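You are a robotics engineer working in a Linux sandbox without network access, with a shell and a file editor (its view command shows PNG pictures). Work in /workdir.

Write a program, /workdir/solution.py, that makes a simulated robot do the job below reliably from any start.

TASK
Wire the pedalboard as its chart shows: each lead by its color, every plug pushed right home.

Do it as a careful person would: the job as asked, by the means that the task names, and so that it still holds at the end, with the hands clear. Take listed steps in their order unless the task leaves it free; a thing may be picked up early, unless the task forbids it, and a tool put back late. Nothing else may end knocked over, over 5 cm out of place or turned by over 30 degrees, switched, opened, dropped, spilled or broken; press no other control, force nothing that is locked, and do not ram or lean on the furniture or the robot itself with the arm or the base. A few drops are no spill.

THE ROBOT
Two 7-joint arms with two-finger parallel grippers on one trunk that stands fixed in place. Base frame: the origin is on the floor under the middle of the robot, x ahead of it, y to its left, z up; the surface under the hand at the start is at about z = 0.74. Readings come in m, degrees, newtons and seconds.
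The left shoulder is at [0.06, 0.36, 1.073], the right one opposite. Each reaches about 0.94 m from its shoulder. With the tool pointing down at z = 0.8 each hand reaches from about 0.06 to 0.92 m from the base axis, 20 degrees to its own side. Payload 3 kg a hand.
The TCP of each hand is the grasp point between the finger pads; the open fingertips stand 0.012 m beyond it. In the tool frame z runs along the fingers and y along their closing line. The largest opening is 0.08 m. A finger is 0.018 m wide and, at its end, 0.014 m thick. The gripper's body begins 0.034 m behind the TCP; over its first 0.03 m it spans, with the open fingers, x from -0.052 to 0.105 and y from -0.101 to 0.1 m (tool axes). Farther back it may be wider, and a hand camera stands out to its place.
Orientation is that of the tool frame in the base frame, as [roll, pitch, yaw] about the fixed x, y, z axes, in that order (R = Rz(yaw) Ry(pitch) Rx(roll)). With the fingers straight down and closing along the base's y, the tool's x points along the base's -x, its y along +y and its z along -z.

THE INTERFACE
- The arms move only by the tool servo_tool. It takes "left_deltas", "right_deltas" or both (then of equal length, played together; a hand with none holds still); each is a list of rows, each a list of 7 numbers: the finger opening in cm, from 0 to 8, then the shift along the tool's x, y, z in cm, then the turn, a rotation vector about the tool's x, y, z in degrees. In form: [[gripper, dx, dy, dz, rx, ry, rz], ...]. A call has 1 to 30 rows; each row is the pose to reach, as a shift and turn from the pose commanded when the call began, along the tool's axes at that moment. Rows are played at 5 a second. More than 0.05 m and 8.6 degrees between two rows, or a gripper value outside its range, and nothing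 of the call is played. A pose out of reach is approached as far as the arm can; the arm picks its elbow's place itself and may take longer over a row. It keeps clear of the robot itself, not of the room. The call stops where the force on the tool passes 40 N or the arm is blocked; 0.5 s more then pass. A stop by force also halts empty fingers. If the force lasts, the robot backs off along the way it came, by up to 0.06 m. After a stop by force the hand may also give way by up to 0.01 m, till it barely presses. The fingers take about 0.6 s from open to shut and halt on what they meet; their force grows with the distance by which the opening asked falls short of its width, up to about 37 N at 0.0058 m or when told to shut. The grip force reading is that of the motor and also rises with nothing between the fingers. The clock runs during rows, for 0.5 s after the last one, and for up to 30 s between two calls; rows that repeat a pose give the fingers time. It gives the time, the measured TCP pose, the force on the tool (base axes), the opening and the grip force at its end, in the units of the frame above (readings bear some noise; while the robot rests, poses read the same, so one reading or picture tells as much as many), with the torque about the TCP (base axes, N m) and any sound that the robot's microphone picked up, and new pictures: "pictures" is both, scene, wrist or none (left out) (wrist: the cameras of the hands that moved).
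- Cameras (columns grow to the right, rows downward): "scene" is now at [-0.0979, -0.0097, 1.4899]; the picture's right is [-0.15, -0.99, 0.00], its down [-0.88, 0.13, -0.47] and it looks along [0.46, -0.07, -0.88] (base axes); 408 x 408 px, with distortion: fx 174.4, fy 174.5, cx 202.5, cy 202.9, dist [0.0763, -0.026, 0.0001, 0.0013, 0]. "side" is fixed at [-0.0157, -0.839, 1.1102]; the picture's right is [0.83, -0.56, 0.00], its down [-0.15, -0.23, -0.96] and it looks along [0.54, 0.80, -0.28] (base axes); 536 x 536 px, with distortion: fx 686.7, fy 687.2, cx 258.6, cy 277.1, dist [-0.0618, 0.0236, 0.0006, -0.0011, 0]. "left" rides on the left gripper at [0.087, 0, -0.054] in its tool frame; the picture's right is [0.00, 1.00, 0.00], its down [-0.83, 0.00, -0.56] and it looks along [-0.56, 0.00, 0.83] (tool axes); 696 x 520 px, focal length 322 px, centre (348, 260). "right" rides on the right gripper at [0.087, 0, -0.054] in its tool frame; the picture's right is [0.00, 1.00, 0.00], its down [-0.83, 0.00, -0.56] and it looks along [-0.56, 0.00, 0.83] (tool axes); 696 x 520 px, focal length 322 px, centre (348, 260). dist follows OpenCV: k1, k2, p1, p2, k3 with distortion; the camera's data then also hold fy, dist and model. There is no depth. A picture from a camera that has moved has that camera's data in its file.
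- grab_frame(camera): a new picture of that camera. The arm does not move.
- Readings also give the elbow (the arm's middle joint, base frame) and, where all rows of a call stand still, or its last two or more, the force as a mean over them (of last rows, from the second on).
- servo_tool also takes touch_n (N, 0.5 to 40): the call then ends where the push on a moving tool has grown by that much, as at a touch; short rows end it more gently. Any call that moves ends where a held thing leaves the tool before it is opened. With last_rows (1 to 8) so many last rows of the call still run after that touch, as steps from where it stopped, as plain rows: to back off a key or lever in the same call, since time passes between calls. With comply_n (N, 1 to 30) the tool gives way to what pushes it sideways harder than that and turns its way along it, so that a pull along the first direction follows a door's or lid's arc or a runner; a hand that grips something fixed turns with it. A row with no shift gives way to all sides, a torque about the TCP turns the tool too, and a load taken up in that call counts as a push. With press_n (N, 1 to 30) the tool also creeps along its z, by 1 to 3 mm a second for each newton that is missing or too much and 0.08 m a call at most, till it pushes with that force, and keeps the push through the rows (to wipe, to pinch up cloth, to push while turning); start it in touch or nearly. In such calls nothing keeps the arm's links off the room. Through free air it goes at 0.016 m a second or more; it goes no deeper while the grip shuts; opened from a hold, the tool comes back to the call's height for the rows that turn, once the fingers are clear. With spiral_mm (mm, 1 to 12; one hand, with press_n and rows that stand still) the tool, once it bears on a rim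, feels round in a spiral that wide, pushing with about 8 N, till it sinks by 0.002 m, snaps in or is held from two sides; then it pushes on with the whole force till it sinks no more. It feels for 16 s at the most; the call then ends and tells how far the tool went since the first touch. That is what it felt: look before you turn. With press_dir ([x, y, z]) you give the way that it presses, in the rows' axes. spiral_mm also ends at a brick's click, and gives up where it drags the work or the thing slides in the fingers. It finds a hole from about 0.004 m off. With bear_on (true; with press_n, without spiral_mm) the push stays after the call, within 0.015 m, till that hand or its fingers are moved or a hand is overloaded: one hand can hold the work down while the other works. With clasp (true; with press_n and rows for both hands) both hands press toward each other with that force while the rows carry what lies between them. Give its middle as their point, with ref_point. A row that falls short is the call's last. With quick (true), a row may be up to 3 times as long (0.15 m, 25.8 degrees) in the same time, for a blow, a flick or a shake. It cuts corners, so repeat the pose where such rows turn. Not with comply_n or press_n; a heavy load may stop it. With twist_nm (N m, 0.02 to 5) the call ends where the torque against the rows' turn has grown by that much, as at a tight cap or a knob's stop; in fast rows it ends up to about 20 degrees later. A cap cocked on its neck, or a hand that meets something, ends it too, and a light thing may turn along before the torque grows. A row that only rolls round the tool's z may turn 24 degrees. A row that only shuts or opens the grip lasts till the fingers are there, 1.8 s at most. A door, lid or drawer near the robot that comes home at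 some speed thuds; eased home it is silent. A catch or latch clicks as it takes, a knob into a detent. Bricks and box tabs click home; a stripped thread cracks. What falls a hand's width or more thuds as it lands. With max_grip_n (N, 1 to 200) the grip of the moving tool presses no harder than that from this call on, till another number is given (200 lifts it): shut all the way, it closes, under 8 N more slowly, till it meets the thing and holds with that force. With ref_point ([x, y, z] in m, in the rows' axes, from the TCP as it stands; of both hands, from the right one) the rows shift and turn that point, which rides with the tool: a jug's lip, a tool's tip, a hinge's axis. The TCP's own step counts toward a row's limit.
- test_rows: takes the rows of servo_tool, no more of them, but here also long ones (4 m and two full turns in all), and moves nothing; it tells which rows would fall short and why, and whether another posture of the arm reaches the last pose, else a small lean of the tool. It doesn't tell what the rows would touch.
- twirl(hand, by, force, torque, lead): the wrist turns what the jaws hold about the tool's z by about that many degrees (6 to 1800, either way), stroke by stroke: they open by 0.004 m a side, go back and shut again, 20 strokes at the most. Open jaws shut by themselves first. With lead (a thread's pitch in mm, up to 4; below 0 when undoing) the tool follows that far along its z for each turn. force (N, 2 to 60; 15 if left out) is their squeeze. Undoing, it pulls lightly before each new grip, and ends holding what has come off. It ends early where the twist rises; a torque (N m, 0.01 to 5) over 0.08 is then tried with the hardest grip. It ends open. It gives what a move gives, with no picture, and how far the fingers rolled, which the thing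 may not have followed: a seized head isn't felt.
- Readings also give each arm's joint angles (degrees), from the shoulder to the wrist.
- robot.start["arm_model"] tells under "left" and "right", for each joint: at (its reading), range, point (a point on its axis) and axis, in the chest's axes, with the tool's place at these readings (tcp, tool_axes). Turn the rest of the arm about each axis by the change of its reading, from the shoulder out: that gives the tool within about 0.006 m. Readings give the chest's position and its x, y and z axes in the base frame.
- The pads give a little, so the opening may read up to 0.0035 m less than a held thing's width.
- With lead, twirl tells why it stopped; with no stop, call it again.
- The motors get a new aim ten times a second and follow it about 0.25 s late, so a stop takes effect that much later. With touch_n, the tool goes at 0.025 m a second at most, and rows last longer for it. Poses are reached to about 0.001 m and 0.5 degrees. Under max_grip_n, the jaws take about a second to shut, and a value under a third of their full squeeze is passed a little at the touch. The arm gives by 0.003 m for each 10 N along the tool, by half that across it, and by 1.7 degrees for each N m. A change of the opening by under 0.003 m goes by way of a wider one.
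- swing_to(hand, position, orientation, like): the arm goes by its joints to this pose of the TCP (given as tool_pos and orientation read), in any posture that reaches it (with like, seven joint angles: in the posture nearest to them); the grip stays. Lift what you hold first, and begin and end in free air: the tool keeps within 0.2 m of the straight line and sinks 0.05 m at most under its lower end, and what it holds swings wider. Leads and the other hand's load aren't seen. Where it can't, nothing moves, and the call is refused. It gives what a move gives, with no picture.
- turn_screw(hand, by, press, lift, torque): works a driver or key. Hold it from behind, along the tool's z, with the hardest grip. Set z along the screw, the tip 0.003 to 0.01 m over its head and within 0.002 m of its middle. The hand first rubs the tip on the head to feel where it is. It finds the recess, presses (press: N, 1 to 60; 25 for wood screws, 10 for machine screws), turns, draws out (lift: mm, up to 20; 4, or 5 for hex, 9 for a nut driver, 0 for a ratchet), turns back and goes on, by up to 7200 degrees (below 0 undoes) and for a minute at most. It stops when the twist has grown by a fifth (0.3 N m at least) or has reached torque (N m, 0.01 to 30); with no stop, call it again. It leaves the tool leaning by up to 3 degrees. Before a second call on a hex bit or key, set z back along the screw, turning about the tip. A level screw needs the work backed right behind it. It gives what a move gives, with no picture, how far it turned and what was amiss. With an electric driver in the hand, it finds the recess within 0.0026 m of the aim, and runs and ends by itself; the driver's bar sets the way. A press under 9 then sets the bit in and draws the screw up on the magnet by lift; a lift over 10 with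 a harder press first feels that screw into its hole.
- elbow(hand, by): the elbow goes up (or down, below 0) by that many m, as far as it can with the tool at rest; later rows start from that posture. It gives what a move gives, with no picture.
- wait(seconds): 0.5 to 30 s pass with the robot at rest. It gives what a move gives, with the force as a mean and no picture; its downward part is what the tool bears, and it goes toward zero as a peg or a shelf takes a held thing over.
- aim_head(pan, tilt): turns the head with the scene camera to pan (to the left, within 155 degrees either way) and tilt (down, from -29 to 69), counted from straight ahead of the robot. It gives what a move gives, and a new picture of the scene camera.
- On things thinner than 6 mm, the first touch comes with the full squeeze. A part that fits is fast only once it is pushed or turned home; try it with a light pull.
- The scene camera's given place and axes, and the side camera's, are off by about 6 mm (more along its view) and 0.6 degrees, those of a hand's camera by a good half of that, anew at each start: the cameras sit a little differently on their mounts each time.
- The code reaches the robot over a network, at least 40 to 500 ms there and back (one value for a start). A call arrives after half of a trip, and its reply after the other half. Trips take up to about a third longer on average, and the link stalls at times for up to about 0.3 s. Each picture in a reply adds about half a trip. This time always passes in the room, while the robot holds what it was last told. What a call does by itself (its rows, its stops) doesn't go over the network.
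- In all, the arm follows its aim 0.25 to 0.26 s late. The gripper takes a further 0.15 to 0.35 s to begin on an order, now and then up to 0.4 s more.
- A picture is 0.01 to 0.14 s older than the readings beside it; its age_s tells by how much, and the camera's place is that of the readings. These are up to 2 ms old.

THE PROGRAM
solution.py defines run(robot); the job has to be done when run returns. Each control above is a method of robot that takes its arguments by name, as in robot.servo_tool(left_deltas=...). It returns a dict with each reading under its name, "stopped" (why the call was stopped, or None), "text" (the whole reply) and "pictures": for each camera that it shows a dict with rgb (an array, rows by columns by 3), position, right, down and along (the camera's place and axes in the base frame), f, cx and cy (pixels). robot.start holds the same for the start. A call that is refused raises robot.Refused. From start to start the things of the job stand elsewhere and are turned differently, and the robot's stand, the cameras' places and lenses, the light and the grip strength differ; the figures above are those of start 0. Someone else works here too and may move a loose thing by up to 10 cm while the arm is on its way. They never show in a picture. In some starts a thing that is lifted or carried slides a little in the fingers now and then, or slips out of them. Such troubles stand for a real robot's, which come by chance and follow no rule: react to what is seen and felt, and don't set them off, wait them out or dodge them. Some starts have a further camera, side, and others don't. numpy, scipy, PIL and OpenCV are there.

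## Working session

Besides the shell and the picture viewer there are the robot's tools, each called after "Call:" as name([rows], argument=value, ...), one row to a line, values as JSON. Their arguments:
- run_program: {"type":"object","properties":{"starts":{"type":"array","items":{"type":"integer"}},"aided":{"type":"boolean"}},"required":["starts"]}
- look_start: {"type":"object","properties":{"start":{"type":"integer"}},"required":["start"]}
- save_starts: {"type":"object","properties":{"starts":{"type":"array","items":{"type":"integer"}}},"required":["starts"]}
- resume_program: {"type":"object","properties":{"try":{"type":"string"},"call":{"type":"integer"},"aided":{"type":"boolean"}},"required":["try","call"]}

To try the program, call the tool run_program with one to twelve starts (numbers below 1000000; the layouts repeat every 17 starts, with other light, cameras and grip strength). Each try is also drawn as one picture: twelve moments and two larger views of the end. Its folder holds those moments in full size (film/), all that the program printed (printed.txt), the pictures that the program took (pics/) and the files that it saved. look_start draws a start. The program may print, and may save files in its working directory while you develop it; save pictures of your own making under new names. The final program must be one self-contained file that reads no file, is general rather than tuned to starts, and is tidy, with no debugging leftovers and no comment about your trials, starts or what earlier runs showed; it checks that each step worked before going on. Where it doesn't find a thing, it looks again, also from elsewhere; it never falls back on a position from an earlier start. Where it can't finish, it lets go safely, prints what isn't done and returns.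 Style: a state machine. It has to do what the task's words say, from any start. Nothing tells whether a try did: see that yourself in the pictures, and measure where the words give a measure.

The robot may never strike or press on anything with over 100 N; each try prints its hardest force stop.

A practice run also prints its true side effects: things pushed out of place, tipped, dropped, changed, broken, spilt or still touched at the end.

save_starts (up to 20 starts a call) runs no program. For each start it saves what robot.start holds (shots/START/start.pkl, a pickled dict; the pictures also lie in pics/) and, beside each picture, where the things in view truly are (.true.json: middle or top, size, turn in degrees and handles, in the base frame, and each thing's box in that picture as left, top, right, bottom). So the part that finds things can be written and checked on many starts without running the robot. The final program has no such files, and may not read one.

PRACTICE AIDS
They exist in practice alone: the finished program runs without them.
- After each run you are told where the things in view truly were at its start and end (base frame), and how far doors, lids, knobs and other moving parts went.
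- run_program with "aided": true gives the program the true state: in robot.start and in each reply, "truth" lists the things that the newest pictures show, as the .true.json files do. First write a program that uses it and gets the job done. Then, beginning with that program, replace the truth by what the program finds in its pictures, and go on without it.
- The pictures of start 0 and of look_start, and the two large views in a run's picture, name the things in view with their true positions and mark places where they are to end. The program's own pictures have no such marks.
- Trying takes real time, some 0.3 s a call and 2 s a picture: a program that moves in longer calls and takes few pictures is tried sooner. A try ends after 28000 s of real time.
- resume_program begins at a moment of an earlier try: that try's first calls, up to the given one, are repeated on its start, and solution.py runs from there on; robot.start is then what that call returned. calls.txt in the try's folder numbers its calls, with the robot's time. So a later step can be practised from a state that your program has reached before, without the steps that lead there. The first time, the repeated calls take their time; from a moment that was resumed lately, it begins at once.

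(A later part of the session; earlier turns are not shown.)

```bash
cd /workdir && cat src/q_job.py
```

```text
# ---------------------------------------------------------------- the job

MOST_SURVEYS = 50
NOTHING_HELD = 0.0005
SURE_HOLD, FAIR_HOLD = 0.6, 0.5
AIM_HIGH = 0.0007
INSIDE = 0.0032
MOST_PRESSES = 3
MOST_TRIES = 4
MOST_FRESH_STARTS = 3
MOST_TROUBLES = 6

# Poses over the board: x, y (for the left hand), z, yaw and tilt.
CALIBRATION_VIEWS = ((-0.07, 0.12, 0.14, 0, 24), (-0.06, 0.10, 0.06, -40, 6), (-0.06, 0.06, 0.06, 40, 6),
                     (-0.04, 0.10, 0.06, 0, -14), (-0.06, 0.10, 0.045, 0, 4))
CHART_VIEWS = ((-0.02, 0.0, 0.33, 0, 28), (0.02, 0.03, 0.27, 0, 38), (-0.02, 0.06, 0.22, 0, 44))
LOOKOUTS = ((-0.085, 0.18, 0.2, 0, -22), (-0.06, 0.14, 0.26, 0, -12), (-0.13, 0.25, 0.16, 0, -26))


class Job:
    """The state machine. Each state is a method that returns the next one, or None at the end."""

    def __init__(self, robot):
        self.arms = Arms(robot)
        self.board = None
        self.jack_z = {}
        self.wiring = {}
        self.plugged = {}
        self.unheard = set()
        self.seen_home = set()
        self.presses = collections.Counter()
        self.tries = collections.Counter()
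        self.fresh_starts = collections.Counter()
        self.begun = None
        self.planner = None
        self.errand = None
        self.history = History()
        self.idle = 0
        self.visits = collections.Counter()

    def run(self):
        state = self.find_board
        while state:
            self.visits[state.__name__] += 1
            dev("== %s t=%.0f" % (state.__name__, self.arms.reading["time"]))  #DEV
            try:
                state = state()
            except (self.arms.robot.Refused, ValueError, IndexError) as trouble:
                dev("   !! TROUBLE", __import__("traceback").format_exc())  #DEV
                print("The step '%s' could not be carried out: %s" % (state.__name__, trouble))
                state = self.report if state == self.finish else self.recover

    # ------------------------------------------------------------ getting about

    def over_board(self, hand, x, y, z, yaw, tilt):
        return Pose(self.board.to_base([x, y * SIDE[hand], z]), self.board.yaw + yaw * SIDE[hand], tilt)

    def travel(self, hand, goal):
        """Rises straight up, if need be, and goes through free air to the goal."""
        aim = self.arms.aim[hand]
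        if np.abs(aim.values - goal.values).max() < 0.004:
            return True
        if aim.position[2] < TRAVEL_Z - 0.005:
            self.arms.move(hand, aim.at_height(TRAVEL_Z), touch_n=10.0)
        return self.arms.swing(hand, goal)

    def park(self, hand):
        return self.travel(hand, Pose(np.array([0.40, 0.70 * SIDE[hand], 1.04]), 0.0))

    def look_with_both(self, goals):
        """Takes the hands to their goals, the one first that is farther on the other's side, and gives their views."""
        arms = self.arms
        for hand in sorted(HANDS, key=lambda hand: arms.aim[hand].position[1] * SIDE[hand]):
            self.travel(hand, goals[hand])
        arms.opening = {hand: WIDEST for hand in HANDS}
        arms.move_both({hand: [arms.aim[hand]] for hand in HANDS}, look=True)
        return [arms.view(hand) for hand in HANDS]

    def shades(self, view):
        return Shades(view, self.board, dict(self.plugged))

    # ------------------------------------------------------------ the board and its chart

    def find_board(self):
        attempt = self.visits["find_board"] - 1
        if attempt >= 6:
            return self.finish
        x, z = ((0.45, 1.04), (0.38, 1.1), (0.52, 1.0))[attempt % 3]
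        views = self.look_with_both({hand: Pose(np.array([x, 0.02 + 0.19 * SIDE[hand], z]), 0.0, 8.0) for hand in HANDS})
        for view in views if not self.wiring else ():
            set_white(view)
        rough = locate_pedals(views)
        if rough is None:
            return self.find_board
        self.board, _ = max((match_row(view, rough) for view in views), key=lambda match: match[1])
        return self.survey if self.wiring else self.calibrate

    def calibrate(self):
        """Finds how each hand's camera sits on its mount, and the board's exact pose, from the empty jacks."""
        arms = self.arms
        for hand in HANDS:
            self.park(OTHER[hand])
            views = []
            for place in CALIBRATION_VIEWS:
                arms.move(hand, self.over_board(hand, *place), look=True)
                views.append(arms.view(hand))
            for reach in (0.012, 0.003):
                sightings = [(view, spot_jacks(view, self.board, reach)) for view in views]
                if sum(len(found) for _, found in sightings) < 12:
                    return self.find_board
                self.board, miss = adjust(sightings, self.board, arms.cameras[hand])
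            dev(hand, "%.2f" % miss, sum(len(found) for _, found in sightings), self.board.origin * 1000, self.board.yaw, arms.cameras[hand].error[:3] * 1000)  #DEV
            if miss > 0.8:
                return self.find_board
            self.jack_z[hand] = self.board.origin[2]
        return self.study_chart

    def study_chart(self):
        for hand, place in itertools.product(HANDS[::-1], CHART_VIEWS):
            self.park(OTHER[hand])
            self.travel(hand, self.over_board(hand, *place))
            self.arms.move(hand, look=True)
            self.wiring = read_chart(self.arms.view(hand)) or {}
            if self.wiring:
                return self.survey
        return self.finish

    def follow_board(self, views, *reaches):
        """Corrects the board's pose by the empty jacks in these views, sought within each reach in turn. False if none shows."""
        def spotted(view):
            return next(filter(None, (spot_jacks(view, self.board, reach, self.plugged) for reach in reaches)), [])

        sightings = [(view, spotted(view)) for view in views]
        if not any(found for _, found in sightings):
            return False
        board, miss = adjust(sightings, self.board)
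        dev("   jacks", [[i for i, _ in found] for _, found in sightings], "%.2f" % miss, (board.origin - self.board.origin) * 1000, "%.2f" % (board.yaw - self.board.yaw))  #DEV
        if miss < 1.5:
            self.board = Board(*board.origin[:2], self.board.origin[2], board.yaw)
        return miss < 1.5

    # ------------------------------------------------------------ choosing the next errand

    def survey(self):
        """Looks the table over from both sides and checks what is plugged in."""
        if self.idle > 2 * len(LOOKOUTS):
            return self.finish
        views = self.look_with_both({hand: self.over_board(hand, *LOOKOUTS[self.idle % len(LOOKOUTS)]) for hand in HANDS})
        if not self.follow_board(views, 0.008, 0.02) and not self.idle:
            self.idle += len(LOOKOUTS)
            return self.find_board
        self.planner, self.errand = None, self.check_seats(views)
        if self.visits["survey"] > MOST_SURVEYS:
            return self.finish
        self.planner = Planner(Table([self.shades(view) for view in views]), self.wiring, self.arms.chains, self.history)
        self.errand = self.errand or self.fresh_start() or self.planner.next_errand(self.begun)
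        if self.errand:
            self.idle, self.begun = 0, self.errand.plug.colour
            self.tries[self.begun] += 1
            self.history.detours += [] if self.errand.direct else [self.errand]
            return self.approach
        self.idle += 1
        return self.finish if len(self.seen_home) == 2 * len(self.wiring) else self.survey

    def check_seats(self, views):
        """Notes which plugs are home. Gives an errand for one that stands out, seems gone or was not heard to snap in."""
        outs = {jack: stands_out(views, self.board, jack) for jack in self.plugged}
        dev("   seats", {jack: None if out is None else round(1000 * out, 1) for jack, out in outs.items()})  #DEV
        self.seen_home |= {jack for jack, out in outs.items() if is_home(jack, out)}
        bare = {jack for view in views for jack, _ in spot_jacks(view, self.board, 0.0025)}
        complete = len(self.plugged) == 2 * len(self.wiring)
        for jack, out in outs.items():
            proud = out is not None and not is_home(jack, out)
            missing = out is None and (jack in bare or complete and jack not in self.seen_home)
            if (proud or missing or jack in self.unheard) and self.presses[jack] < MOST_PRESSES * (2 if complete else 1):
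                self.presses[jack] += 1
                self.seen_home.discard(jack)
                return self.seated_errand(jack, out, unplug=proud and self.presses[jack] % MOST_PRESSES == 2)
        return None

    def fresh_start(self):
        """An errand to draw a lead out again and lift it free, if its second plug is hard to get at."""
        for jack, colour in self.plugged.items():
            if self.planner.open_jacks(colour) and self.fresh_starts[colour] < MOST_FRESH_STARTS:
                if self.tries[colour] >= MOST_TRIES or not self.planner.best_errand(colour, FAIR_COST):
                    self.fresh_starts[colour] += 1
                    return self.seated_errand(jack, 0.0, unplug=True)
        return None

    def seated_errand(self, jack, out, unplug):
        grasp = seated_grasp(self.board, self.plugged[jack], jack, out)
        hand = min(HANDS, key=lambda hand: self.arms.chains[hand].strain([grasp.pose], PUSHING_ELBOW))
        return Errand(hand, grasp, jack, True, unplug=unplug)

    def failed(self):
        self.history.failures.append(self.errand)
        return self.withdraw

    # ------------------------------------------------------------ picking a plug up

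    def approach(self):
        hand, grasp = self.errand.hand, self.errand.grasp
        dev("  >>", hand, grasp.plug.colour, self.errand.jack, self.errand.direct, plug_text(self.board, grasp.plug), grasp_text(grasp))  #DEV
        self.board = Board(*self.board.origin[:2], self.jack_z[hand], self.board.yaw)
        above = grasp.pose.at_height(TRAVEL_Z) if grasp.kind == "seated" else top_view(grasp)
        if not (self.park(OTHER[hand]) and self.travel(hand, above)):
            return self.failed
        return {"body": self.measure_plug, "seated": self.measure_seat}.get(grasp.kind, self.measure_cable)

    def hover(self, pose, **options):
        aim = self.arms.aim[self.errand.hand]
        return self.arms.move(self.errand.hand, pose.at_height(max(aim.position[2], HOVER_Z)), pose.at_height(HOVER_Z), **options)

    def measure_plug(self):
        """Finds the plug's pose from two close views, and the grasp that suits it."""
        arms, errand, planner = self.arms, self.errand, self.planner
        hand, plug = errand.hand, errand.plug
        arms.move(hand, look=True)
        top = self.shades(arms.view(hand))
        seen = {colour: top.plugs(colour) if known else [] for colour, known in planner.table.plugs.items()}
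        near = [found for found in seen[plug.colour] if found.same_as(plug)]
        if not near:
            return self.failed
        found = max(near, key=lambda found: found.score)
        if not self.hover(errand.grasp.pose.shifted(found.centre - plug.centre), look=True):
            return self.failed
        close = self.shades(arms.view(hand))
        plug = triangulate(replace(found, yaw=plug.yaw + wrap(found.yaw - plug.yaw)), [top, close])
        table = Table([top, close])
        table.plugs = {colour: merge_plugs([found for found in seen[colour] if found.score > 0.7] + known)
                       for colour, known in planner.table.plugs.items()}
        options = [grasp for grasp in planner.ranked(Grasps(plug, table).of_body())
                   if grasp.cost < errand.grasp.cost + 2.5 + 2.0 * planner.setbacks(plug.colour)
                   and abs(grasp.pose.yaw - errand.grasp.pose.yaw) < 45]
        grasp = next((grasp for grasp in options if arms.chains[hand].strain([grasp.pose]) < 1.1), None)
        dev("   fit", plug_text(self.board, plug), grasp and grasp_text(grasp))  #DEV
        if plug.score < 0.5 or not grasp:
            return self.failed
        errand.grasp = grasp
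        return self.take

    def measure_cable(self):
        """Checks from above that the cable still lies where it is to be taken."""
        errand, grasp = self.errand, self.errand.grasp
        self.arms.move(errand.hand, look=True)
        table = Table([self.shades(self.arms.view(errand.hand))])
        shifts = grid(*[np.arange(-0.006, 0.0061, 0.0005)] * 2, [0.0]).reshape(-1, 3)
        shares = table.at(cv2.GaussianBlur(table.lying[grasp.plug.colour], (0, 0), 1.5), grasp.point + shifts)
        best = (shares - 40 * np.linalg.norm(shifts, axis=1)).argmax()
        dev("   cable %.2f" % shares[best], shifts[best] * 1000)  #DEV
        if shares[best] < 0.3:
            return self.failed
        if grasp.kind == "cable":
            errand.grasp = replace(grasp, pose=grasp.pose.shifted(shifts[best]))
        return self.take

    def measure_seat(self):
        """Looks closely at a jack. Its plug may be gone, or, if it had been hidden, turn out to be home."""
        arms, errand = self.arms, self.errand
        arms.move(errand.hand, look=True)
        view = arms.view(errand.hand)
        out = stands_out([view], self.board, errand.jack)
        dev("   seat", out)  #DEV
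        if out is None and errand.jack in dict(spot_jacks(view, self.board, 0.0025)):
            dev("   !! jack", errand.jack, "is empty")  #DEV
            del self.plugged[errand.jack]
            return self.survey
        if is_home(errand.jack, out) and not errand.plug.score and errand.jack not in self.unheard:
            self.seen_home.add(errand.jack)
            return self.survey
        if out is not None:
            errand.grasp = seated_grasp(self.board, errand.plug.colour, errand.jack, out)
        return self.take

    def take(self):
        """Lowers the fingers round the lead and shuts them."""
        arms, errand = self.arms, self.errand
        hand, grasp, plug = errand.hand, errand.grasp, errand.plug
        self.seen_home.clear()
        arms.opening[hand] = grasp.opening
        if not (self.hover(grasp.pose) and arms.settle(hand, grasp.pose.shifted(0.022 * UP), 0.0007, step=0.01, touch_n=6.0)):
            return self.failed
        descent = [arms.aim[hand].shifted(-depth * UP) for depth in np.linspace(0.016, 0.022, 6)]
        arms.move(hand, *descent, step=0.003, rest=1, touch_n=4.0)
        dev("   down", bool(arms.reading["stopped"]), (arms.frame(hand)[0] - grasp.pose.position) * 1000, arms.force(hand))  #DEV
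        too_high = arms.pose(hand).position[2] - grasp.pose.position[2]
        if too_high > 0.0065:
            return self.failed
        if grasp.kind == "rake":
            return self.rake
        if too_high < -0.0003:
            arms.move(hand, arms.aim[hand].shifted(-too_high * UP))
        arms.shut(hand)
        errand.origin = arms.pose(hand)
        depth = (grasp.point - errand.origin.position) @ errand.origin.axes[:, 2]
< truncated lines 298-299 >
...hut %.1f" % (1000 * arms.width(hand)), errand.hold * [1000, 1000, 1000, 1], arms.force(hand))  #DEV
        if grasp.kind == "seated":
            if arms.width(hand) < NOTHING_HELD:
                dev("   !! jack", errand.jack, "feels empty")  #DEV
                del self.plugged[errand.jack]
            if not self.holds_body():
                return self.release
            return self.unplug if errand.unplug else self.push_home
        if grasp.kind == "body" and NOTHING_HELD < arms.width(hand) < 0.0075:
            errand.hold[0] = plug.shape.body / 2 + plug.shape.cone
        elif not (self.holds_body() if grasp.kind == "body" else NOTHING_HELD < arms.width(hand) < 0.005):
            return self.put_back
        return self.lift if self.holds_body() else self.check_cable

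    def check_cable(self):
        """Raises a pinched cable a little, to see that it is the right one."""
        arms, hand = self.arms, self.errand.hand
        raised = arms.move(hand, arms.aim[hand].shifted(0.02 * UP), step=0.005, touch_n=4.0, look=True)
        return self.lift if raised and pinched_colour(arms.view(hand)) == self.errand.plug.colour else self.put_back

    def holds_body(self):
        return abs(self.arms.width(self.errand.hand) - (2 * self.errand.plug.shape.radius - 0.0011)) < 0.0015

    def rake(self):
        """Draws a lead that lies too near the board away from it."""
        arms, hand = self.arms, self.errand.hand
        arms.move(hand, arms.aim[hand].shifted(-0.07 * self.board.axes[:, 0]), step=0.01, touch_n=8.0)
        arms.move(hand, arms.aim[hand].shifted(0.012 * self.board.axes[:, 0] + 0.004 * UP), step=0.01, touch_n=8.0)
        return self.failed if arms.reading["stopped"] else self.withdraw

    def held_plug(self, pose):
        """Where the plug in the fingers is when the tool has this pose."""
        centre, axis = (pose.axes @ vector for vector in hold_frame(self.errand.hold))
        return replace(self.errand.plug, centre=pose.position + centre, yaw=bearing(axis), pitch=np.degrees(np.arcsin(axis[2])))

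    def lift(self):
        """Draws the pin out from under the board, if it is there, lifts the plug and looks at how it is held."""
        arms, errand = self.arms, self.errand
        hand = errand.hand
        x, y, _ = self.board.to_board(self.held_plug(arms.aim[hand]).tip)
        overhang = 0.052 if any(abs(y - JACK_Y[jack]) < 0.016 for jack in self.plugged) else 0.016
        if self.holds_body() and x > -overhang:
            arms.move(hand, arms.aim[hand].shifted(0.001 * UP - (x + overhang) * self.board.axes[:, 0]), step=0.005, touch_n=6.0)
            errand.origin = arms.pose(hand)
        first = self.planner.other_jack(errand.plug.colour, errand.jack)
        slack = 0.015 * (first in self.plugged and not self.holds_body()) * unit(self.board.jack(first) - arms.aim[hand].position)
        lifted = arms.move(hand, arms.aim[hand].shifted(slack).at_height(CARRY_Z), step=0.01, touch_n=6.0, look=True)
        view = arms.view(hand)
        dev("   lifted", lifted, "%.1f over %.2f" % (1000 * arms.width(hand), over_pads(view, errand.plug.colour)), arms.force(hand))  #DEV
        if arms.width(hand) < NOTHING_HELD:
            return self.failed
        if not lifted or over_pads(view, errand.plug.colour) > 0.25:
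            return self.put_back
        if not self.holds_body():
            return self.lay_down
        agreed, tangled = self.note_hold(view, SURE_HOLD)
        if tangled:
            return self.put_back
        fit = self.fit_to_insert() if agreed >= SURE_HOLD else agreed >= 0.9 * FAIR_HOLD
        return self.carry if errand.direct and fit else self.lay_down

    def note_hold(self, view, least_agreement):
        """Measures how the plug sits in the fingers, and notes it if the picture agrees so well.

        Gives how well it does, and whether another cable has come along.
        """
        colour = self.errand.plug.colour
        hold, agreed = measure_hold(view, colour, self.errand.hold)
        dev("   hold", hold * [1000, 1000, 1000, 1], "%.2f" % agreed)  #DEV
        if draped(view, colour, hold): dev("   !! draped")  #DEV
        if agreed >= least_agreement:
            self.errand.hold = hold
        return agreed, draped(view, colour, hold)

    def fit_to_insert(self):
        """True if the plug can be pushed home as it is held."""
        errand, shape = self.errand, self.errand.plug.shape
        room = clearance(self.board, set(self.plugged) - {errand.jack}, self.before_jack(-shape.pin), self.arms.width(errand.hand))
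        strain = self.arms.chains[errand.hand].strain([self.before_jack(0.0), self.before_jack(-shape.pin - 0.005)], PUSHING_ELBOW)
        return length_on_pads(shape, errand.hold) > 0.007 and -30.0 < errand.hold[3] < 8.0 and room > 0.0008 and strain < 1.1

    # ------------------------------------------------------------ putting it down again

    def convey(self, goal, to_jack=False):
        """Carries the plug to above the goal. False if it snags or slips out."""
        arms, hand = self.arms, self.errand.hand
        start = arms.aim[hand].at_height(CARRY_Z)
        way = self.planner.way(self.errand, start, goal.at_height(CARRY_Z), to_jack)
        arrived = arms.move(hand, start, *way, step=0.02, swing=7.0, touch_n=8.0)
        dev("   conveyed", arrived, "%.1f" % (1000 * arms.width(hand)), arms.force(hand))  #DEV
        return arrived and arms.width(hand) > NOTHING_HELD

    def lay_down(self):
        """Lays the plug on a spot from which it is easier to take."""
        place = self.planner.resting_place(self.errand, self.arms.aim[self.errand.hand])
        if place is None or not self.convey(place):
            return self.put_back
        self.set_down(place)
        return self.withdraw

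    def put_back(self):
        arms, errand = self.arms, self.errand
        self.tries[errand.plug.colour] += 1
        if arms.width(errand.hand) > NOTHING_HELD and arms.aim[errand.hand].position[2] > errand.origin.position[2] + 0.003:
            arms.move(errand.hand, errand.origin.at_height(arms.aim[errand.hand].position[2]), step=0.02, swing=7.0, touch_n=8.0)
            self.set_down(arms.aim[errand.hand].at_height(errand.origin.position[2]))
        else:
            arms.move(errand.hand, opening=errand.grasp.opening, rest=3)
        return self.failed

    def set_down(self, place):
        arms, hand = self.arms, self.errand.hand
        arms.move(hand, place.shifted(0.001 * UP), step=0.005, touch_n=3.0)
        arms.move(hand, opening=arms.width(hand) + 0.012, rest=3)

    def withdraw(self):
        """Raises the empty hand, and sheds any cable that hangs on a finger."""
        arms, hand = self.arms, self.errand.hand
        for twist, aside in ((0.0, 0.0), (50.0, 0.0), (-50.0, 0.04), (-50.0, -0.08), (50.0, 0.04), (0.0, 0.0)):
            if arms.aim[hand].position[2] > TRAVEL_Z - 0.005 and arms.width(hand) > 0.07:
                break
            risen = arms.move(hand, arms.aim[hand].at_height(TRAVEL_Z), step=0.01, touch_n=4.0, look=True)
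            over = over_pads(arms.view(hand))
            dev("   risen", risen, "over %.2f" % over)  #DEV
            if risen and over < (0.25 if arms.width(hand) < 0.04 else 0.55):
                break
            slack = arms.aim[hand].shifted(-0.035 * UP if risen else -0.012 * UP)
            high = clearance(self.board, self.plugged, slack, WIDEST) > 0.003
            arms.move(hand, slack, opening=WIDEST if high else arms.opening[hand] + 0.003, step=0.01, touch_n=4.0, rest=3)
            shed = replace(slack, yaw=slack.yaw + twist).shifted(aside * slack.axes[:, 1])
            if arms.chains[hand].strain([shed]) < 1.0 and clearance(self.board, self.plugged, shed, arms.opening[hand]) > 0.003:
                arms.move(hand, shed, step=0.01, touch_n=4.0)
        return self.survey

    # ------------------------------------------------------------ plugging it in

    def before_jack(self, gap):
        """The tool's pose that has the pin in line with its jack, its tip this far before the pedal."""
        target = self.board.to_base([-gap, JACK_Y[self.errand.jack], AIM_HIGH])
        pose = Pose(target, self.board.yaw, -self.errand.hold[3])
        return pose.shifted(target - self.held_plug(pose).tip)

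    def depth(self):
        return self.board.to_board(self.held_plug(self.arms.pose(self.errand.hand)).tip)[0]

    def carry(self):
        goal = self.before_jack(LINE_UP_GAP)
        return self.line_up if self.convey(goal, True) or self.errand.unplug and self.convey(goal) else self.put_back

    def line_up(self):
        """Brings the pin before its jack and measures both once more."""
        arms, hand = self.arms, self.errand.hand
        arrived = arms.move(hand, self.before_jack(LINE_UP_GAP), step=0.01, touch_n=8.0, look=True)
        view = arms.view(hand)
        if arms.width(hand) < NOTHING_HELD:
            return self.failed
        self.follow_board([view], 0.004)
        if not (arrived and self.holds_body() and self.errand.misses < 3):
            return self.give_up_jack
        agreed, tangled = self.note_hold(view, FAIR_HOLD)
        return self.enter if agreed >= FAIR_HOLD and not tangled and self.fit_to_insert() else self.give_up_jack

    def give_up_jack(self):
        """Backs away from the jack; with a loose lead so far that its tail has slack, in case it has caught."""
        arms, errand = self.arms, self.errand
        self.history.failures.append(errand)
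        errand.adrift = errand.plug.colour not in self.plugged.values()
        above = arms.aim[errand.hand].at_height(CARRY_Z)
        goals = [above.shifted(-back * self.board.axes[:, 0]) for back in (0.07, 0.035) if errand.adrift]
        goal = next((goal for goal in goals if arms.chains[errand.hand].strain([goal]) < 1.0), above)
        arms.move(errand.hand, goal, step=0.01, touch_n=8.0)
        return self.lay_down

    def push(self, depth, force, step):
        arms, hand = self.arms, self.errand.hand
        arms.move(hand, arms.aim[hand].shifted((depth - self.depth()) * self.board.axes[:, 0]), step=step, rest=2, touch_n=force)
        dev("   push", force, (self.board.to_board(self.held_plug(arms.pose(hand)).tip) - [0, JACK_Y[self.errand.jack], 0]) * 1000, arms.force(hand) @ self.board.axes, arms.heard, bool(arms.reading["stopped"]))  #DEV

    def enter(self):
        """Puts the pin into the jack, feeling round for it if it meets the rim."""
        arms, errand = self.arms, self.errand
        hand, normal = errand.hand, self.board.axes[:, 0]
        if arms.settle(hand, self.before_jack(0.005), 0.0003, step=0.01, touch_n=6.0):
            self.push(max(0.006, errand.plug.shape.pin - 0.011), 8.0, 0.002)
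            if arms.reading["stopped"] and self.depth() < 0.008 or self.depth() < INSIDE:
                arms.move(hand, rest=3, press_n=8.0, spiral_mm=5, press_dir=(arms.aim[hand].axes.T @ normal).tolist())
                arms.aim[hand] = arms.pose(hand)
                dev("   spiral %.1f" % (1000 * self.depth()), arms.force(hand) @ self.board.axes, arms.heard)  #DEV
            if self.depth() > INSIDE:
                return self.push_home
        errand.misses += 1
        arms.move(hand, arms.aim[hand].shifted(-(self.depth() + 0.012) * normal), step=0.005)
        return self.line_up

    def push_home(self):
        """Pushes till the plug snaps in or goes no farther, or the tool leaves its line."""
        arms, errand = self.arms, self.errand
        home, snapped, start = errand.plug.shape.pin + SINKS_IN, "snap" in arms.heard, arms.pose(errand.hand)
        for beyond in (0.0045, 0.001, 0.001, 0.001):
            self.push(max(home, self.depth() + 0.002) + beyond, 30.0, 0.0015)
            snapped = snapped or "snap" in arms.heard
            aside = np.linalg.norm((arms.pose(errand.hand).position - start.position) @ self.board.axes[:, 1:])
            if snapped or np.linalg.norm(arms.force(errand.hand)) > 24.0 or self.depth() > home + 0.0015 or aside > 0.006:
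                break
        if errand.jack not in self.plugged:
            self.plugged[errand.jack], self.tries[errand.plug.colour] = errand.plug.colour, 0
            self.history.forgive(errand.plug.colour)
        self.unheard.discard(errand.jack)
        if errand.grasp.kind != "seated" and not snapped:
            self.unheard.add(errand.jack)
        arms.relax(errand.hand)
        return self.release

    def unplug(self):
        """Draws a plug out of its jack, so that its lead, or whatever is caught behind it, can come free."""
        arms, errand = self.arms, self.errand
        hand, normal = errand.hand, self.board.axes[:, 0]
        arms.move(hand, arms.aim[hand].shifted(-(self.depth() + LINE_UP_GAP) * normal), step=0.004, touch_n=22.0)
        if self.depth() > 0.0 or not self.holds_body():
            arms.relax(hand)
            return self.release
        del self.plugged[errand.jack]
        errand.origin = arms.aim[hand].shifted(-0.03 * normal - (JACK_HEIGHT - errand.plug.shape.radius) * UP)
        if errand.plug.colour not in self.plugged.values():
            return self.carry
        return self.line_up if self.presses[errand.jack] <= MOST_PRESSES else self.give_up_jack

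    def release(self):
        self.arms.move(self.errand.hand, opening=2 * self.errand.plug.shape.radius + 0.004, rest=3)
        return self.withdraw

    # ------------------------------------------------------------ the end

    def recover(self):
        """Follows a step that could not be carried out: puts down what is held and looks anew."""
        self.idle += 1
        if self.visits["recover"] > MOST_TROUBLES or not self.wiring:
            return self.finish
        if not self.errand:
            return self.survey
        if self.arms.opening[self.errand.hand] > 0.0 or self.errand.origin is None:
            return self.failed
        return self.release if -0.01 < self.depth() < 0.04 else self.put_back

    def finish(self):
        """Lets go and takes the hands away."""
        for hand in HANDS:
            if self.arms.opening[hand] == 0.0:
                self.arms.move(hand, opening=self.arms.width(hand) + 0.005, rest=3)
            self.park(hand)
        return self.report

    def report(self):
        if not self.wiring:
            print("Not done: nothing is wired, since the board or its chart could not be made out.")
        elif len(self.seen_home) == 2 * len(self.wiring):
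            print("The pedalboard is wired as its chart shows.")
        for colour, jacks in self.wiring.items():
            for jack in sorted(set(jacks) - self.seen_home):
                fault = "was not seen to be right home in" if jack in self.plugged else "is not in"
                print("Not done: the %s lead's plug %s the jack %s." % (colour, fault, JACKS[jack][0]))
        return None


def run(robot):
    Job(robot).run()
```

```bash
cd /workdir && cat tools/show.py | head -40; awk '/t=7[2-9][0-9]/,/t=85[0-9]/' runs/039_start148/printed.txt | cut -c1-200 | head -80; python3 tools/show.py 039_start148 731-841 4 0.55
```

```text
"""show.py RUN t0 t1 [cols scale] : montage of logged views in a time window (turned so that the board is up)"""
import sys; sys.path.insert(0,'/workdir/tools')
from dev import *
run=sys.argv[1]; cams,V=run_views(run)
sel=sys.argv[2]
if '-' in sel:
    t0,t1=map(float,sel.split('-')); S=[v for v in V if t0<=v.time<=t1]
else:
    S=[min(V,key=lambda v:abs(v.time-float(t[:-1] if t[-1] in 'lr' else t))+(1e3 if t[-1] in 'lr' and v.hand[0]!=t[-1] else 0)) for t in sel.split(',')]
cols=int(sys.argv[3]) if len(sys.argv)>3 else 3; k=float(sys.argv[4]) if len(sys.argv)>4 else 0.6
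ims=[]
for v in S:
    im=np.clip(255*(v.image/1.4)**.8,0,255).astype(np.uint8)[::-1,::-1]
    im=cv2.resize(im,None,fx=k,fy=k,interpolation=cv2.INTER_AREA)
    cv2.putText(im,'%s %s %.0f'%(v.hand[0],v.tag,v.time),(4,14),0,0.5,(255,255,0),1)
    ims.append(im)
save('a',tile(ims,cols)); print([(v.hand[0],v.tag,round(v.time)) for v in S])
[('l', 'survey', 731), ('r', 'survey', 731), ('l', 'measure_plug', 745), ('l', 'measure_plug', 748), ('l', 'lift', 766), ('l', 'line_up', 777), ('l', 'withdraw', 833)]
```

View /workdir/view/a.png

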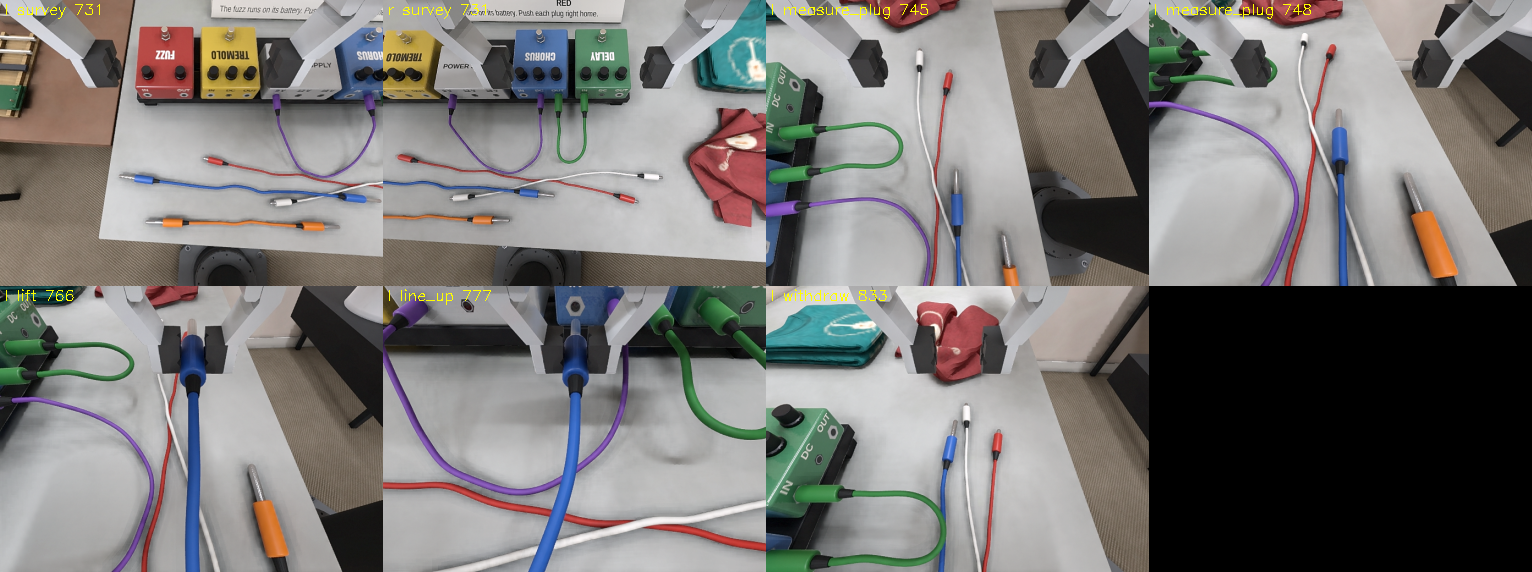

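```bash
cd /workdir && ls runs/039_start148 | head; cat tools/b.sh; grep -n "t=7[0-9][0-9]\|t=8[0-5][0-9]" runs/039_start148/*.txt | grep -v calls | head -30
```

```text
calls.txt
film
film.png
log.txt
model.pkl
pics
printed.txt
solution.py
views.pkl
#!/bin/bash
python3 /workdir/tools/brief.py $1 | sed 's/ fit\[body/ f[/; s/skew/sk/g; s/tilt/t/g; s/open/o/g; s/behind/b/g; s/cost/c/g; s/ f\[[^]]*\]//; s/ h[567]//; s/ p0//; s/INDIRECT/IND/; s/ h([^)]*)[.0-9]*//g; s/ spiral [^]]*\]/ sp/; s/ t4 o[0-9]* b-*[0-9]*//; s/body //' | cut -c1-${2:-260}
runs/039_start148/log.txt:214:== line_up t=703
runs/039_start148/log.txt:217:== enter t=705
runs/039_start148/log.txt:219:== push_home t=712
runs/039_start148/log.txt:221:== release t=717
runs/039_start148/log.txt:222:== withdraw t=719
runs/039_start148/log.txt:224:== survey t=724
runs/039_start148/log.txt:232:== approach t=731
runs/039_start148/log.txt:234:== measure_plug t=744
runs/039_start148/log.txt:236:== take t=748
runs/039_start148/log.txt:239:== lift t=762
runs/039_start148/log.txt:242:== carry t=766
runs/039_start148/log.txt:245:== line_up t=775
runs/039_start148/log.txt:249:== give_up_jack t=777
runs/039_start148/log.txt:250:== lay_down t=782
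runs/039_start148/log.txt:253:== withdraw t=827
runs/039_start148/log.txt:255:== survey t=833
runs/039_start148/log.txt:263:== approach t=841
runs/039_start148/log.txt:265:== measure_plug t=855
runs/039_start148/log.txt:267:== take t=859
```

```bash
cd /workdir && sed -n 224,262p runs/039_start148/log.txt | cut -c1-200; grep -n -i "thud" runs/039_start148/*.txt | head; awk '$0 ~ /(7[6-9][0-9]|8[0-3][0-9])\.[0-9]/' runs/039_start148/calls.txt | cut -c1-160 | head -30; cat src/z_tail.py; cat src/m_arms.py
```

```text
== survey t=724
   jacks [[0, 1, 2, 3, 4], [8, 12, 13]] 0.23 [-0.1  0.3 -0.1] 0.14
   seats {10: -0.5, 11: -0.5, 9: 0.3, 5: 0.8}
   order ['blue', 'white', 'red', 'orange']
   blue 4 (d171 y-100 h6 yaw-98 p0 s1.00) 2.7 [body skew0 tilt4 open27 behind2 z17 cost1.5]
   blue 8 (d171 y-100 h6 yaw-98 p0 s1.00) 1.1 [body skew0 tilt4 open27 behind2 z17 cost1.5]
   blue 4 (d140 y265 h6 yaw82 p0 s1.00) 2.5 [body skew0 tilt4 open27 behind2 z15 cost0.0]
   blue 8 (d140 y265 h6 yaw82 p0 s1.00) 2.6 [body skew0 tilt4 open27 behind2 z15 cost0.0]
== approach t=731
  >> left blue 8 True (d171 y-100 h6 yaw-98 p0 s1.00) [body skew0 tilt4 open27 behind2 z17 cost1.5]
== measure_plug t=744
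   fit (d170 y-95 h8 yaw-96 p-3 s1.00) [body skew0 tilt1 open27 behind2 z16 cost1.5]
== take t=748
   down False [-1.4  0.3  0.3] [ 0.6 -0.7  0.8]
   shut 12.4 [ 2.   0.   9.1 -4.1] [ 0.  -0.1 -0. ]
== lift t=762
   lifted True 12.3 over 0.00 [0.4 0.4 0. ]
   hold [ 2.5  0.  10.2 -1.9] 0.95
== carry t=766
   via [-170.1  -93.1   95. ] tail [-155.8  164.2] 83 c1.1 low [-160. -160.] -48
   conveyed True 12.3 [-0.3  0.5 -0.2]
== line_up t=775
   jacks [[6, 8]] 0.10 [-0.2  0.2 -0.1] -0.23
   hold [ 2.5  0.1 10.  -1.4] 0.98
   FORCED
== give_up_jack t=777
== lay_down t=782
   place [-130. -240.] -90.0 3.5
   conveyed True 12.3 [-0.5  0.2 -0.3]
== withdraw t=827
   risen True over 0.00
== survey t=833
   jacks [[0, 1, 2, 3, 4], [8, 12, 13]] 0.27 [ 0.6  0.1 -0. ] 0.14
   seats {10: -0.5, 11: -0.5, 9: 0.3, 5: 0.5}
   order ['blue', 'white', 'red', 'orange']
   blue 4 (d93 y99 h6 yaw84 p0 s1.00) 2.5 [body skew-58 tilt4 open62 behind-2 z17 cost5.2]
   blue 8 (d93 y99 h6 yaw84 p0 s1.00) 2.2 [body skew-58 tilt4 open62 behind-2 z17 cost5.2]
   blue 4 (d119 y-262 h6 yaw-99 p0 s0.99) 2.5 [body skew0 tilt4 open27 behind2 z17 cost1.5]
   blue 8 (d119 y-262 h6 yaw-99 p0 s0.99) 2.2 [body skew0 tilt4 open27 behind2 z17 cost1.5]
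213 761.9 s servo_tool
214 766.0 s servo_tool
215 774.8 s servo_tool
216 777.3 s servo_tool
217 781.7 s servo_tool
218 802.4 s servo_tool
219 821.4 s servo_tool
220 825.1 s servo_tool
221 826.9 s servo_tool
222 833.2 s servo_tool
223 835.6 s swing_to
224 839.0 s swing_to


import pickle as _pickle, sys as _sys
np.set_printoptions(precision=1, suppress=True, linewidth=200)
_LOG = []
_JOB = [None]
_view = Arms.view
def _logged(self, hand):
    v = _view(self, hand)
    f = _sys._getframe(1)
    while f.f_code.co_name.startswith('<') or f.f_code.co_name in ('shades', 'look_with_both'): f = f.f_back
    j = _JOB[0]; extra = {}
    if j:
        e = j.errand
        extra = dict(board=None if j.board is None else (*j.board.origin, j.board.yaw), plugged=dict(j.plugged), wiring=j.wiring)
        if e: extra.update(colour=e.plug.colour, plug=(*e.plug.centre, e.plug.yaw, e.plug.pitch), jack=e.jack, hold=None if e.hold is None else tuple(e.hold), grasp=(e.grasp.kind, *e.grasp.pose.values, e.grasp.opening))
    _LOG.append(dict(hand=hand, sum=int(v.rgb.sum()), tcp=v.tcp, axes=v.axes, opening=v.opening, tag=f.f_code.co_name, time=self.reading.get('time'),
        given=(v.camera.given_place, v.camera.given_axes), error=v.camera.error, white=v.camera.white, extra=extra))
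    _pickle.dump(_LOG, open('views.pkl', 'wb'))
    return v
Arms.view = _logged
_init = Job.__init__
def _new_init(self, robot):
    _init(self, robot); _JOB[0] = self; _pickle.dump(robot.start['arm_model'], open('model.pkl', 'wb'))
Job.__init__ = _new_init
def dev(*a):
    with open('log.txt', 'a') as f: print(*a, file=f)
def plug_text(board, p):
    c = board.to_board(p.centre) * 1000
    return '(d%.0f y%.0f h%.0f yaw%.0f p%.0f s%.2f)' % (-c[0], c[1], 1000 * (p.centre[2] - TABLE_Z), p.yaw - board.yaw, p.pitch, p.score)
def grasp_text(g):
    return '[%s skew%.0f tilt%.0f open%.0f behind%.0f z%.0f cost%.1f]' % (g.kind, g.skew, g.pose.tilt, 1000 * g.opening, 1000 * g.behind, 1000 * (g.pose.position[2] - TABLE_Z), g.cost)
_move_both = Arms.move_both
def _logged_move(self, goals, **kw):
    ok = _move_both(self, goals, **kw)
    st = self.reading['stopped']
    if not ok and not (st and ('as much as was asked' in st or 'spiral_mm' in kw)):
        dev('   !! move failed in', _sys._getframe(1).f_code.co_name, _sys._getframe(2).f_code.co_name, st,
            {h: (self.pose(h).values - g[-1].values) * [1000, 1000, 1000, 1, 1, 1] for h, g in goals.items()}, {h: np.round(self.reading[h + '_joint angles']) for h in goals})
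    return ok
Arms.move_both = _logged_move
def _resume(robot, run, upto=None):
    """dev: a Job with the calibration of an earlier try"""
    L = _STATE
    robot.start['pictures'] = robot.start.get('pictures') or {}
    for h in HANDS:
        if h not in robot.start['pictures']: robot.start['pictures'][h] = robot.grab_frame(camera=h)['pictures'][h]
    robot.start.setdefault('arm_model', L['arm_model'])
    j = Job(robot)
    for h in HANDS:
        c = j.arms.cameras[h]; c.given_place, c.given_axes = map(np.array, L[h]['given']); c.white = np.array(L[h]['white'], np.float32); c.correct(np.array(L[h]['error']))
    j.board = Board(*L['board']); j.jack_z = {h: j.board.origin[2] for h in HANDS}; j.wiring = L['wiring']; j.plugged = L['plugged']
    return j


# ---------------------------------------------------------------- moving the arms

WIDEST = 0.08

# The least bend of the elbow for reaching, and for pushing a plug in.
REACHING_ELBOW, PUSHING_ELBOW = 36.0, 52.0


@dataclass(frozen=True)
class Pose:
    """A pose of the tool. The yaw is not wrapped, so it tells which way the wrist has turned."""
    position: np.ndarray
    yaw: float
    tilt: float = 0.0
    roll: float = 0.0

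    @property
    def axes(self):
        return tool_axes(self.yaw, self.tilt, self.roll)

    @property
    def values(self):
        return np.r_[self.position, self.yaw, self.tilt, self.roll]

    @staticmethod
    def of(values):
        return Pose(np.array(values[:3]), *values[3:])

    def at(self, position):
        return Pose(np.array(position, float), self.yaw, self.tilt, self.roll)

    def shifted(self, shift):
        return self.at(self.position + shift)

    def at_height(self, z):
        return self.at([self.position[0], self.position[1], z])


class Chain:
    """An arm's joints: which posture, with the elbow on top, puts the tool at a pose."""

    def __init__(self, model, chest, chest_axes):
        self.zero = np.radians(model["at"])
        self.limits = np.radians(np.array(model["range"]) + [6.0, -6.0])
        self.points = chest + np.array(model["point"]) @ chest_axes
        self.axes = unit(np.array(model["axis"]) @ chest_axes)
        self.tcp = chest + np.array(model["tcp"]) @ chest_axes
        self.tool = Rotation.from_matrix((np.array(model["tool_axes"]) @ chest_axes).T).as_matrix()

    def frame(self, joints):
        position, axes = self.tcp, self.tool
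        turns = Rotation.from_rotvec(self.axes * (joints - self.zero)[:, None]).as_matrix()
        for point, rotation in zip(self.points[::-1], turns[::-1]):
            position, axes = point + rotation @ (position - point), rotation @ axes
        return position, axes

    def posture(self, pose):
        """The joint angles for this pose, or None if it is out of reach."""
        out = pose.position - self.points[0]
        sense = np.sign(self.axes[0, 2])
        guess = np.radians([sense * bearing(out), 25.0, 0.0, 115.0, 0.0, 30.0, sense * (bearing(out) - pose.yaw)])
        low, high = self.limits.T
        if np.linalg.norm(out) > 0.93 or np.abs(np.clip(guess, low, high) - guess).max() > 0.9:
            return None
        axes = pose.axes

        def misses(joints):
            position, reached = self.frame(joints)
            return np.r_[100 * (position - pose.position), 20 * (reached - axes).ravel(), 0.3 * joints[2], 0.15 * joints[4]]

        for roll in (0.0, 0.8, -0.8):
            start = np.clip(guess + [0, 0, 0, 0, roll, 0, -roll], low + 0.01, high - 0.01)
            fit = least_squares(misses, start, bounds=(low, high), max_nfev=40, xtol=1e-4, ftol=1e-4)
            if np.linalg.norm(fit.fun[:12]) < 0.2:
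                return np.degrees(fit.x)
        return None

    def strain(self, poses, least_elbow=REACHING_ELBOW):
        """How awkward the worst of these poses is for the arm: 1 is as much as it should take."""
        worst = 0.0
        for pose in poses:
            joints = self.posture(pose)
            if joints is None:
                return np.inf
            inward, _, swivel, elbow, _, wrist, _ = joints
            worst = max(worst, abs(swivel) / 45.0, 1.0 + (least_elbow - elbow) / 42.0, (elbow - 135.0) / 28.0,
                        (12.0 - wrist) / 50.0, (inward - 0.13 * elbow - 47.0) / 15.5)
        return worst


class Arms:
    """Moves the hands to poses in the base frame and keeps the latest readings."""

    def __init__(self, robot):
        self.robot = robot
        self.reading = robot.start
        self.heard = ""
        self.aim = {hand: self.pose(hand, 0.0) for hand in HANDS}
        self.opening = {hand: min(self.width(hand), WIDEST) for hand in HANDS}
        self.cameras = {hand: Camera(robot.start["pictures"][hand], *self.frame(hand)) for hand in HANDS}
        chest = np.array(robot.start["chest position"]), np.array(robot.start["chest axes"])
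        self.chains = {hand: Chain(robot.start["arm_model"][hand], *chest) for hand in HANDS}

    def frame(self, hand):
        axes = Rotation.from_euler("xyz", self.reading[hand + "_orientation"], degrees=True).as_matrix()
        return np.array(self.reading[hand + "_tool_pos"], float), axes

    def pose(self, hand, near_yaw=None):
        position, axes = self.frame(hand)
        near_yaw = self.aim[hand].yaw if near_yaw is None else near_yaw
        yaw, roll, pitch = Rotation.from_matrix(axes @ tool_axes(0.0).T).as_euler("ZXY", degrees=True)
        return Pose(position, near_yaw + wrap(yaw - near_yaw), -pitch, roll)

    def width(self, hand):
        return self.reading[hand + "_grip_width"]

    def force(self, hand):
        return np.array(self.reading.get(hand + "_mean force", self.reading[hand + "_wrist_force"]), float)

    def view(self, hand):
        """The picture of this hand's camera from the last move, or else a new one."""
        picture = self.reading["pictures"].get(hand) or self.robot.grab_frame(camera=hand)["pictures"][hand]
        return View(self.cameras[hand], np.asarray(picture["rgb"]), *self.frame(hand), self.width(hand))

    def rows(self, hand, poses):
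        aim = self.aim[hand]
        axes = aim.axes
        return [[100 * self.opening[hand], *map(float, 100 * axes.T @ (pose.position - aim.position)),
                 *map(float, Rotation.from_matrix(axes.T @ pose.axes).as_rotvec(degrees=True))] for pose in poses]

    def path(self, start, goals, step, swing):
        """Poses in short steps through the goals."""
        poses = []
        for goal in goals:
            change = goal.values - start.values
            count = int(max(1, np.ceil(np.linalg.norm(change[:3]) / step), np.ceil(np.linalg.norm(change[3:]) / swing)))
            poses += [Pose.of(start.values + change * k / count) for k in range(1, count + 1)]
            start = goal
        return poses

    def swing(self, hand, goal):
        """Goes through free air to the goal, ending with the elbow on top."""
        like = self.chains[hand].posture(goal)
        if like is None:
            return False
        orientation = Rotation.from_matrix(goal.axes).as_euler("xyz", degrees=True)
        try:
            self.reading = self.robot.swing_to(hand=hand, position=goal.position.tolist(),
                                               orientation=orientation.tolist(), like=like.tolist())
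        except self.robot.Refused as refusal:  #DEV
            dev("   !! swing refused", hand, refusal)  #DEV
            return self.move(hand, goal)  #DEV
        except self.robot.Refused:
            return self.move(hand, goal)
        return self.note_aim(hand, [goal])

    def move(self, hand, *goals, opening=None, **options):
        if opening is not None:
            self.opening[hand] = min(opening, WIDEST)
        return self.move_both({hand: goals or [self.aim[hand]]}, **options)

    def move_both(self, goals, step=0.04, swing=8.0, rest=0, look=False, **options):
        """Plays the hands' paths together. True if nothing stopped them and they arrived."""
        paths = {hand: self.path(self.aim[hand], way, step, swing) for hand, way in goals.items()}
        count = max(map(len, paths.values())) + max(rest, 2 * look)
        paths = {hand: path + path[-1:] * (count - len(path)) for hand, path in paths.items()}
        self.heard = ""
        for first in range(0, count, 30):
            parts = {hand: path[first:first + 30] for hand, path in paths.items()}
            rows = {hand + "_deltas": self.rows(hand, part) for hand, part in parts.items()}
            pictures = "wrist" if look and first + 30 >= count else "none"
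            self.reading = self.robot.servo_tool(pictures=pictures, **rows, **options)
            self.heard += str(self.reading.get("heard", ""))
            arrived = [self.note_aim(hand, part) for hand, part in parts.items()]
            if not all(arrived):
                return False
        return True

    def settle(self, hand, goal, tolerance, **options):
        """Moves to the goal and corrects by the readings till the tool is there."""
        arrived = self.move(hand, goal, rest=1, **options)
        for _ in range(3):
            miss = goal.values - self.pose(hand).values
            if not arrived or (np.linalg.norm(miss[:3]) < tolerance and np.abs(miss[3:]).max() < 0.5):
                break
            arrived = self.move(hand, Pose.of(self.aim[hand].values + miss), rest=1, **options)
        return arrived

    def shut(self, hand):
        """Shuts the fingers bit by bit, so that they fling nothing about."""
        openings = [*np.arange(self.opening[hand] - 0.004, 0.004, -0.004), *[0.0] * 4]
        rows = [[100 * float(opening)] + [0.0] * 6 for opening in openings]
        self.reading = self.robot.servo_tool(pictures="none", **{hand + "_deltas": rows})
        self.opening[hand] = 0.0
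        if self.reading["stopped"]:
            self.aim[hand] = self.pose(hand)
            self.move(hand, rest=4)

    def relax(self, hand):
        """Gives way until the tool presses on nothing."""
        for _ in range(4):
            if np.linalg.norm(self.force(hand)) < 3.0:
                break
            self.move(hand, self.aim[hand].shifted(0.00035 * self.force(hand)), rest=1)
        self.aim[hand] = self.pose(hand)

    def note_aim(self, hand, poses):
        """Follows the pose that the robot was last told to reach. False if it did not get there."""
        goal = poses[-1]
        if self.reading["stopped"]:
            position = self.frame(hand)[0]
            self.aim[hand] = self.pose(hand, min(poses, key=lambda p: np.linalg.norm(p.position - position)).yaw)
            return False
        pose = self.pose(hand, goal.yaw)
        miss = pose.values - goal.values
        load = np.linalg.norm(self.force(hand))
        if np.linalg.norm(miss[:3]) > 0.006 + 0.0005 * load or np.abs(miss[3:]).max() > 3.0:
            self.aim[hand] = pose
            return False
        self.aim[hand] = Pose.of(goal.values + (0.3 * miss if load < 2.0 else 0.0))
        return True
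```

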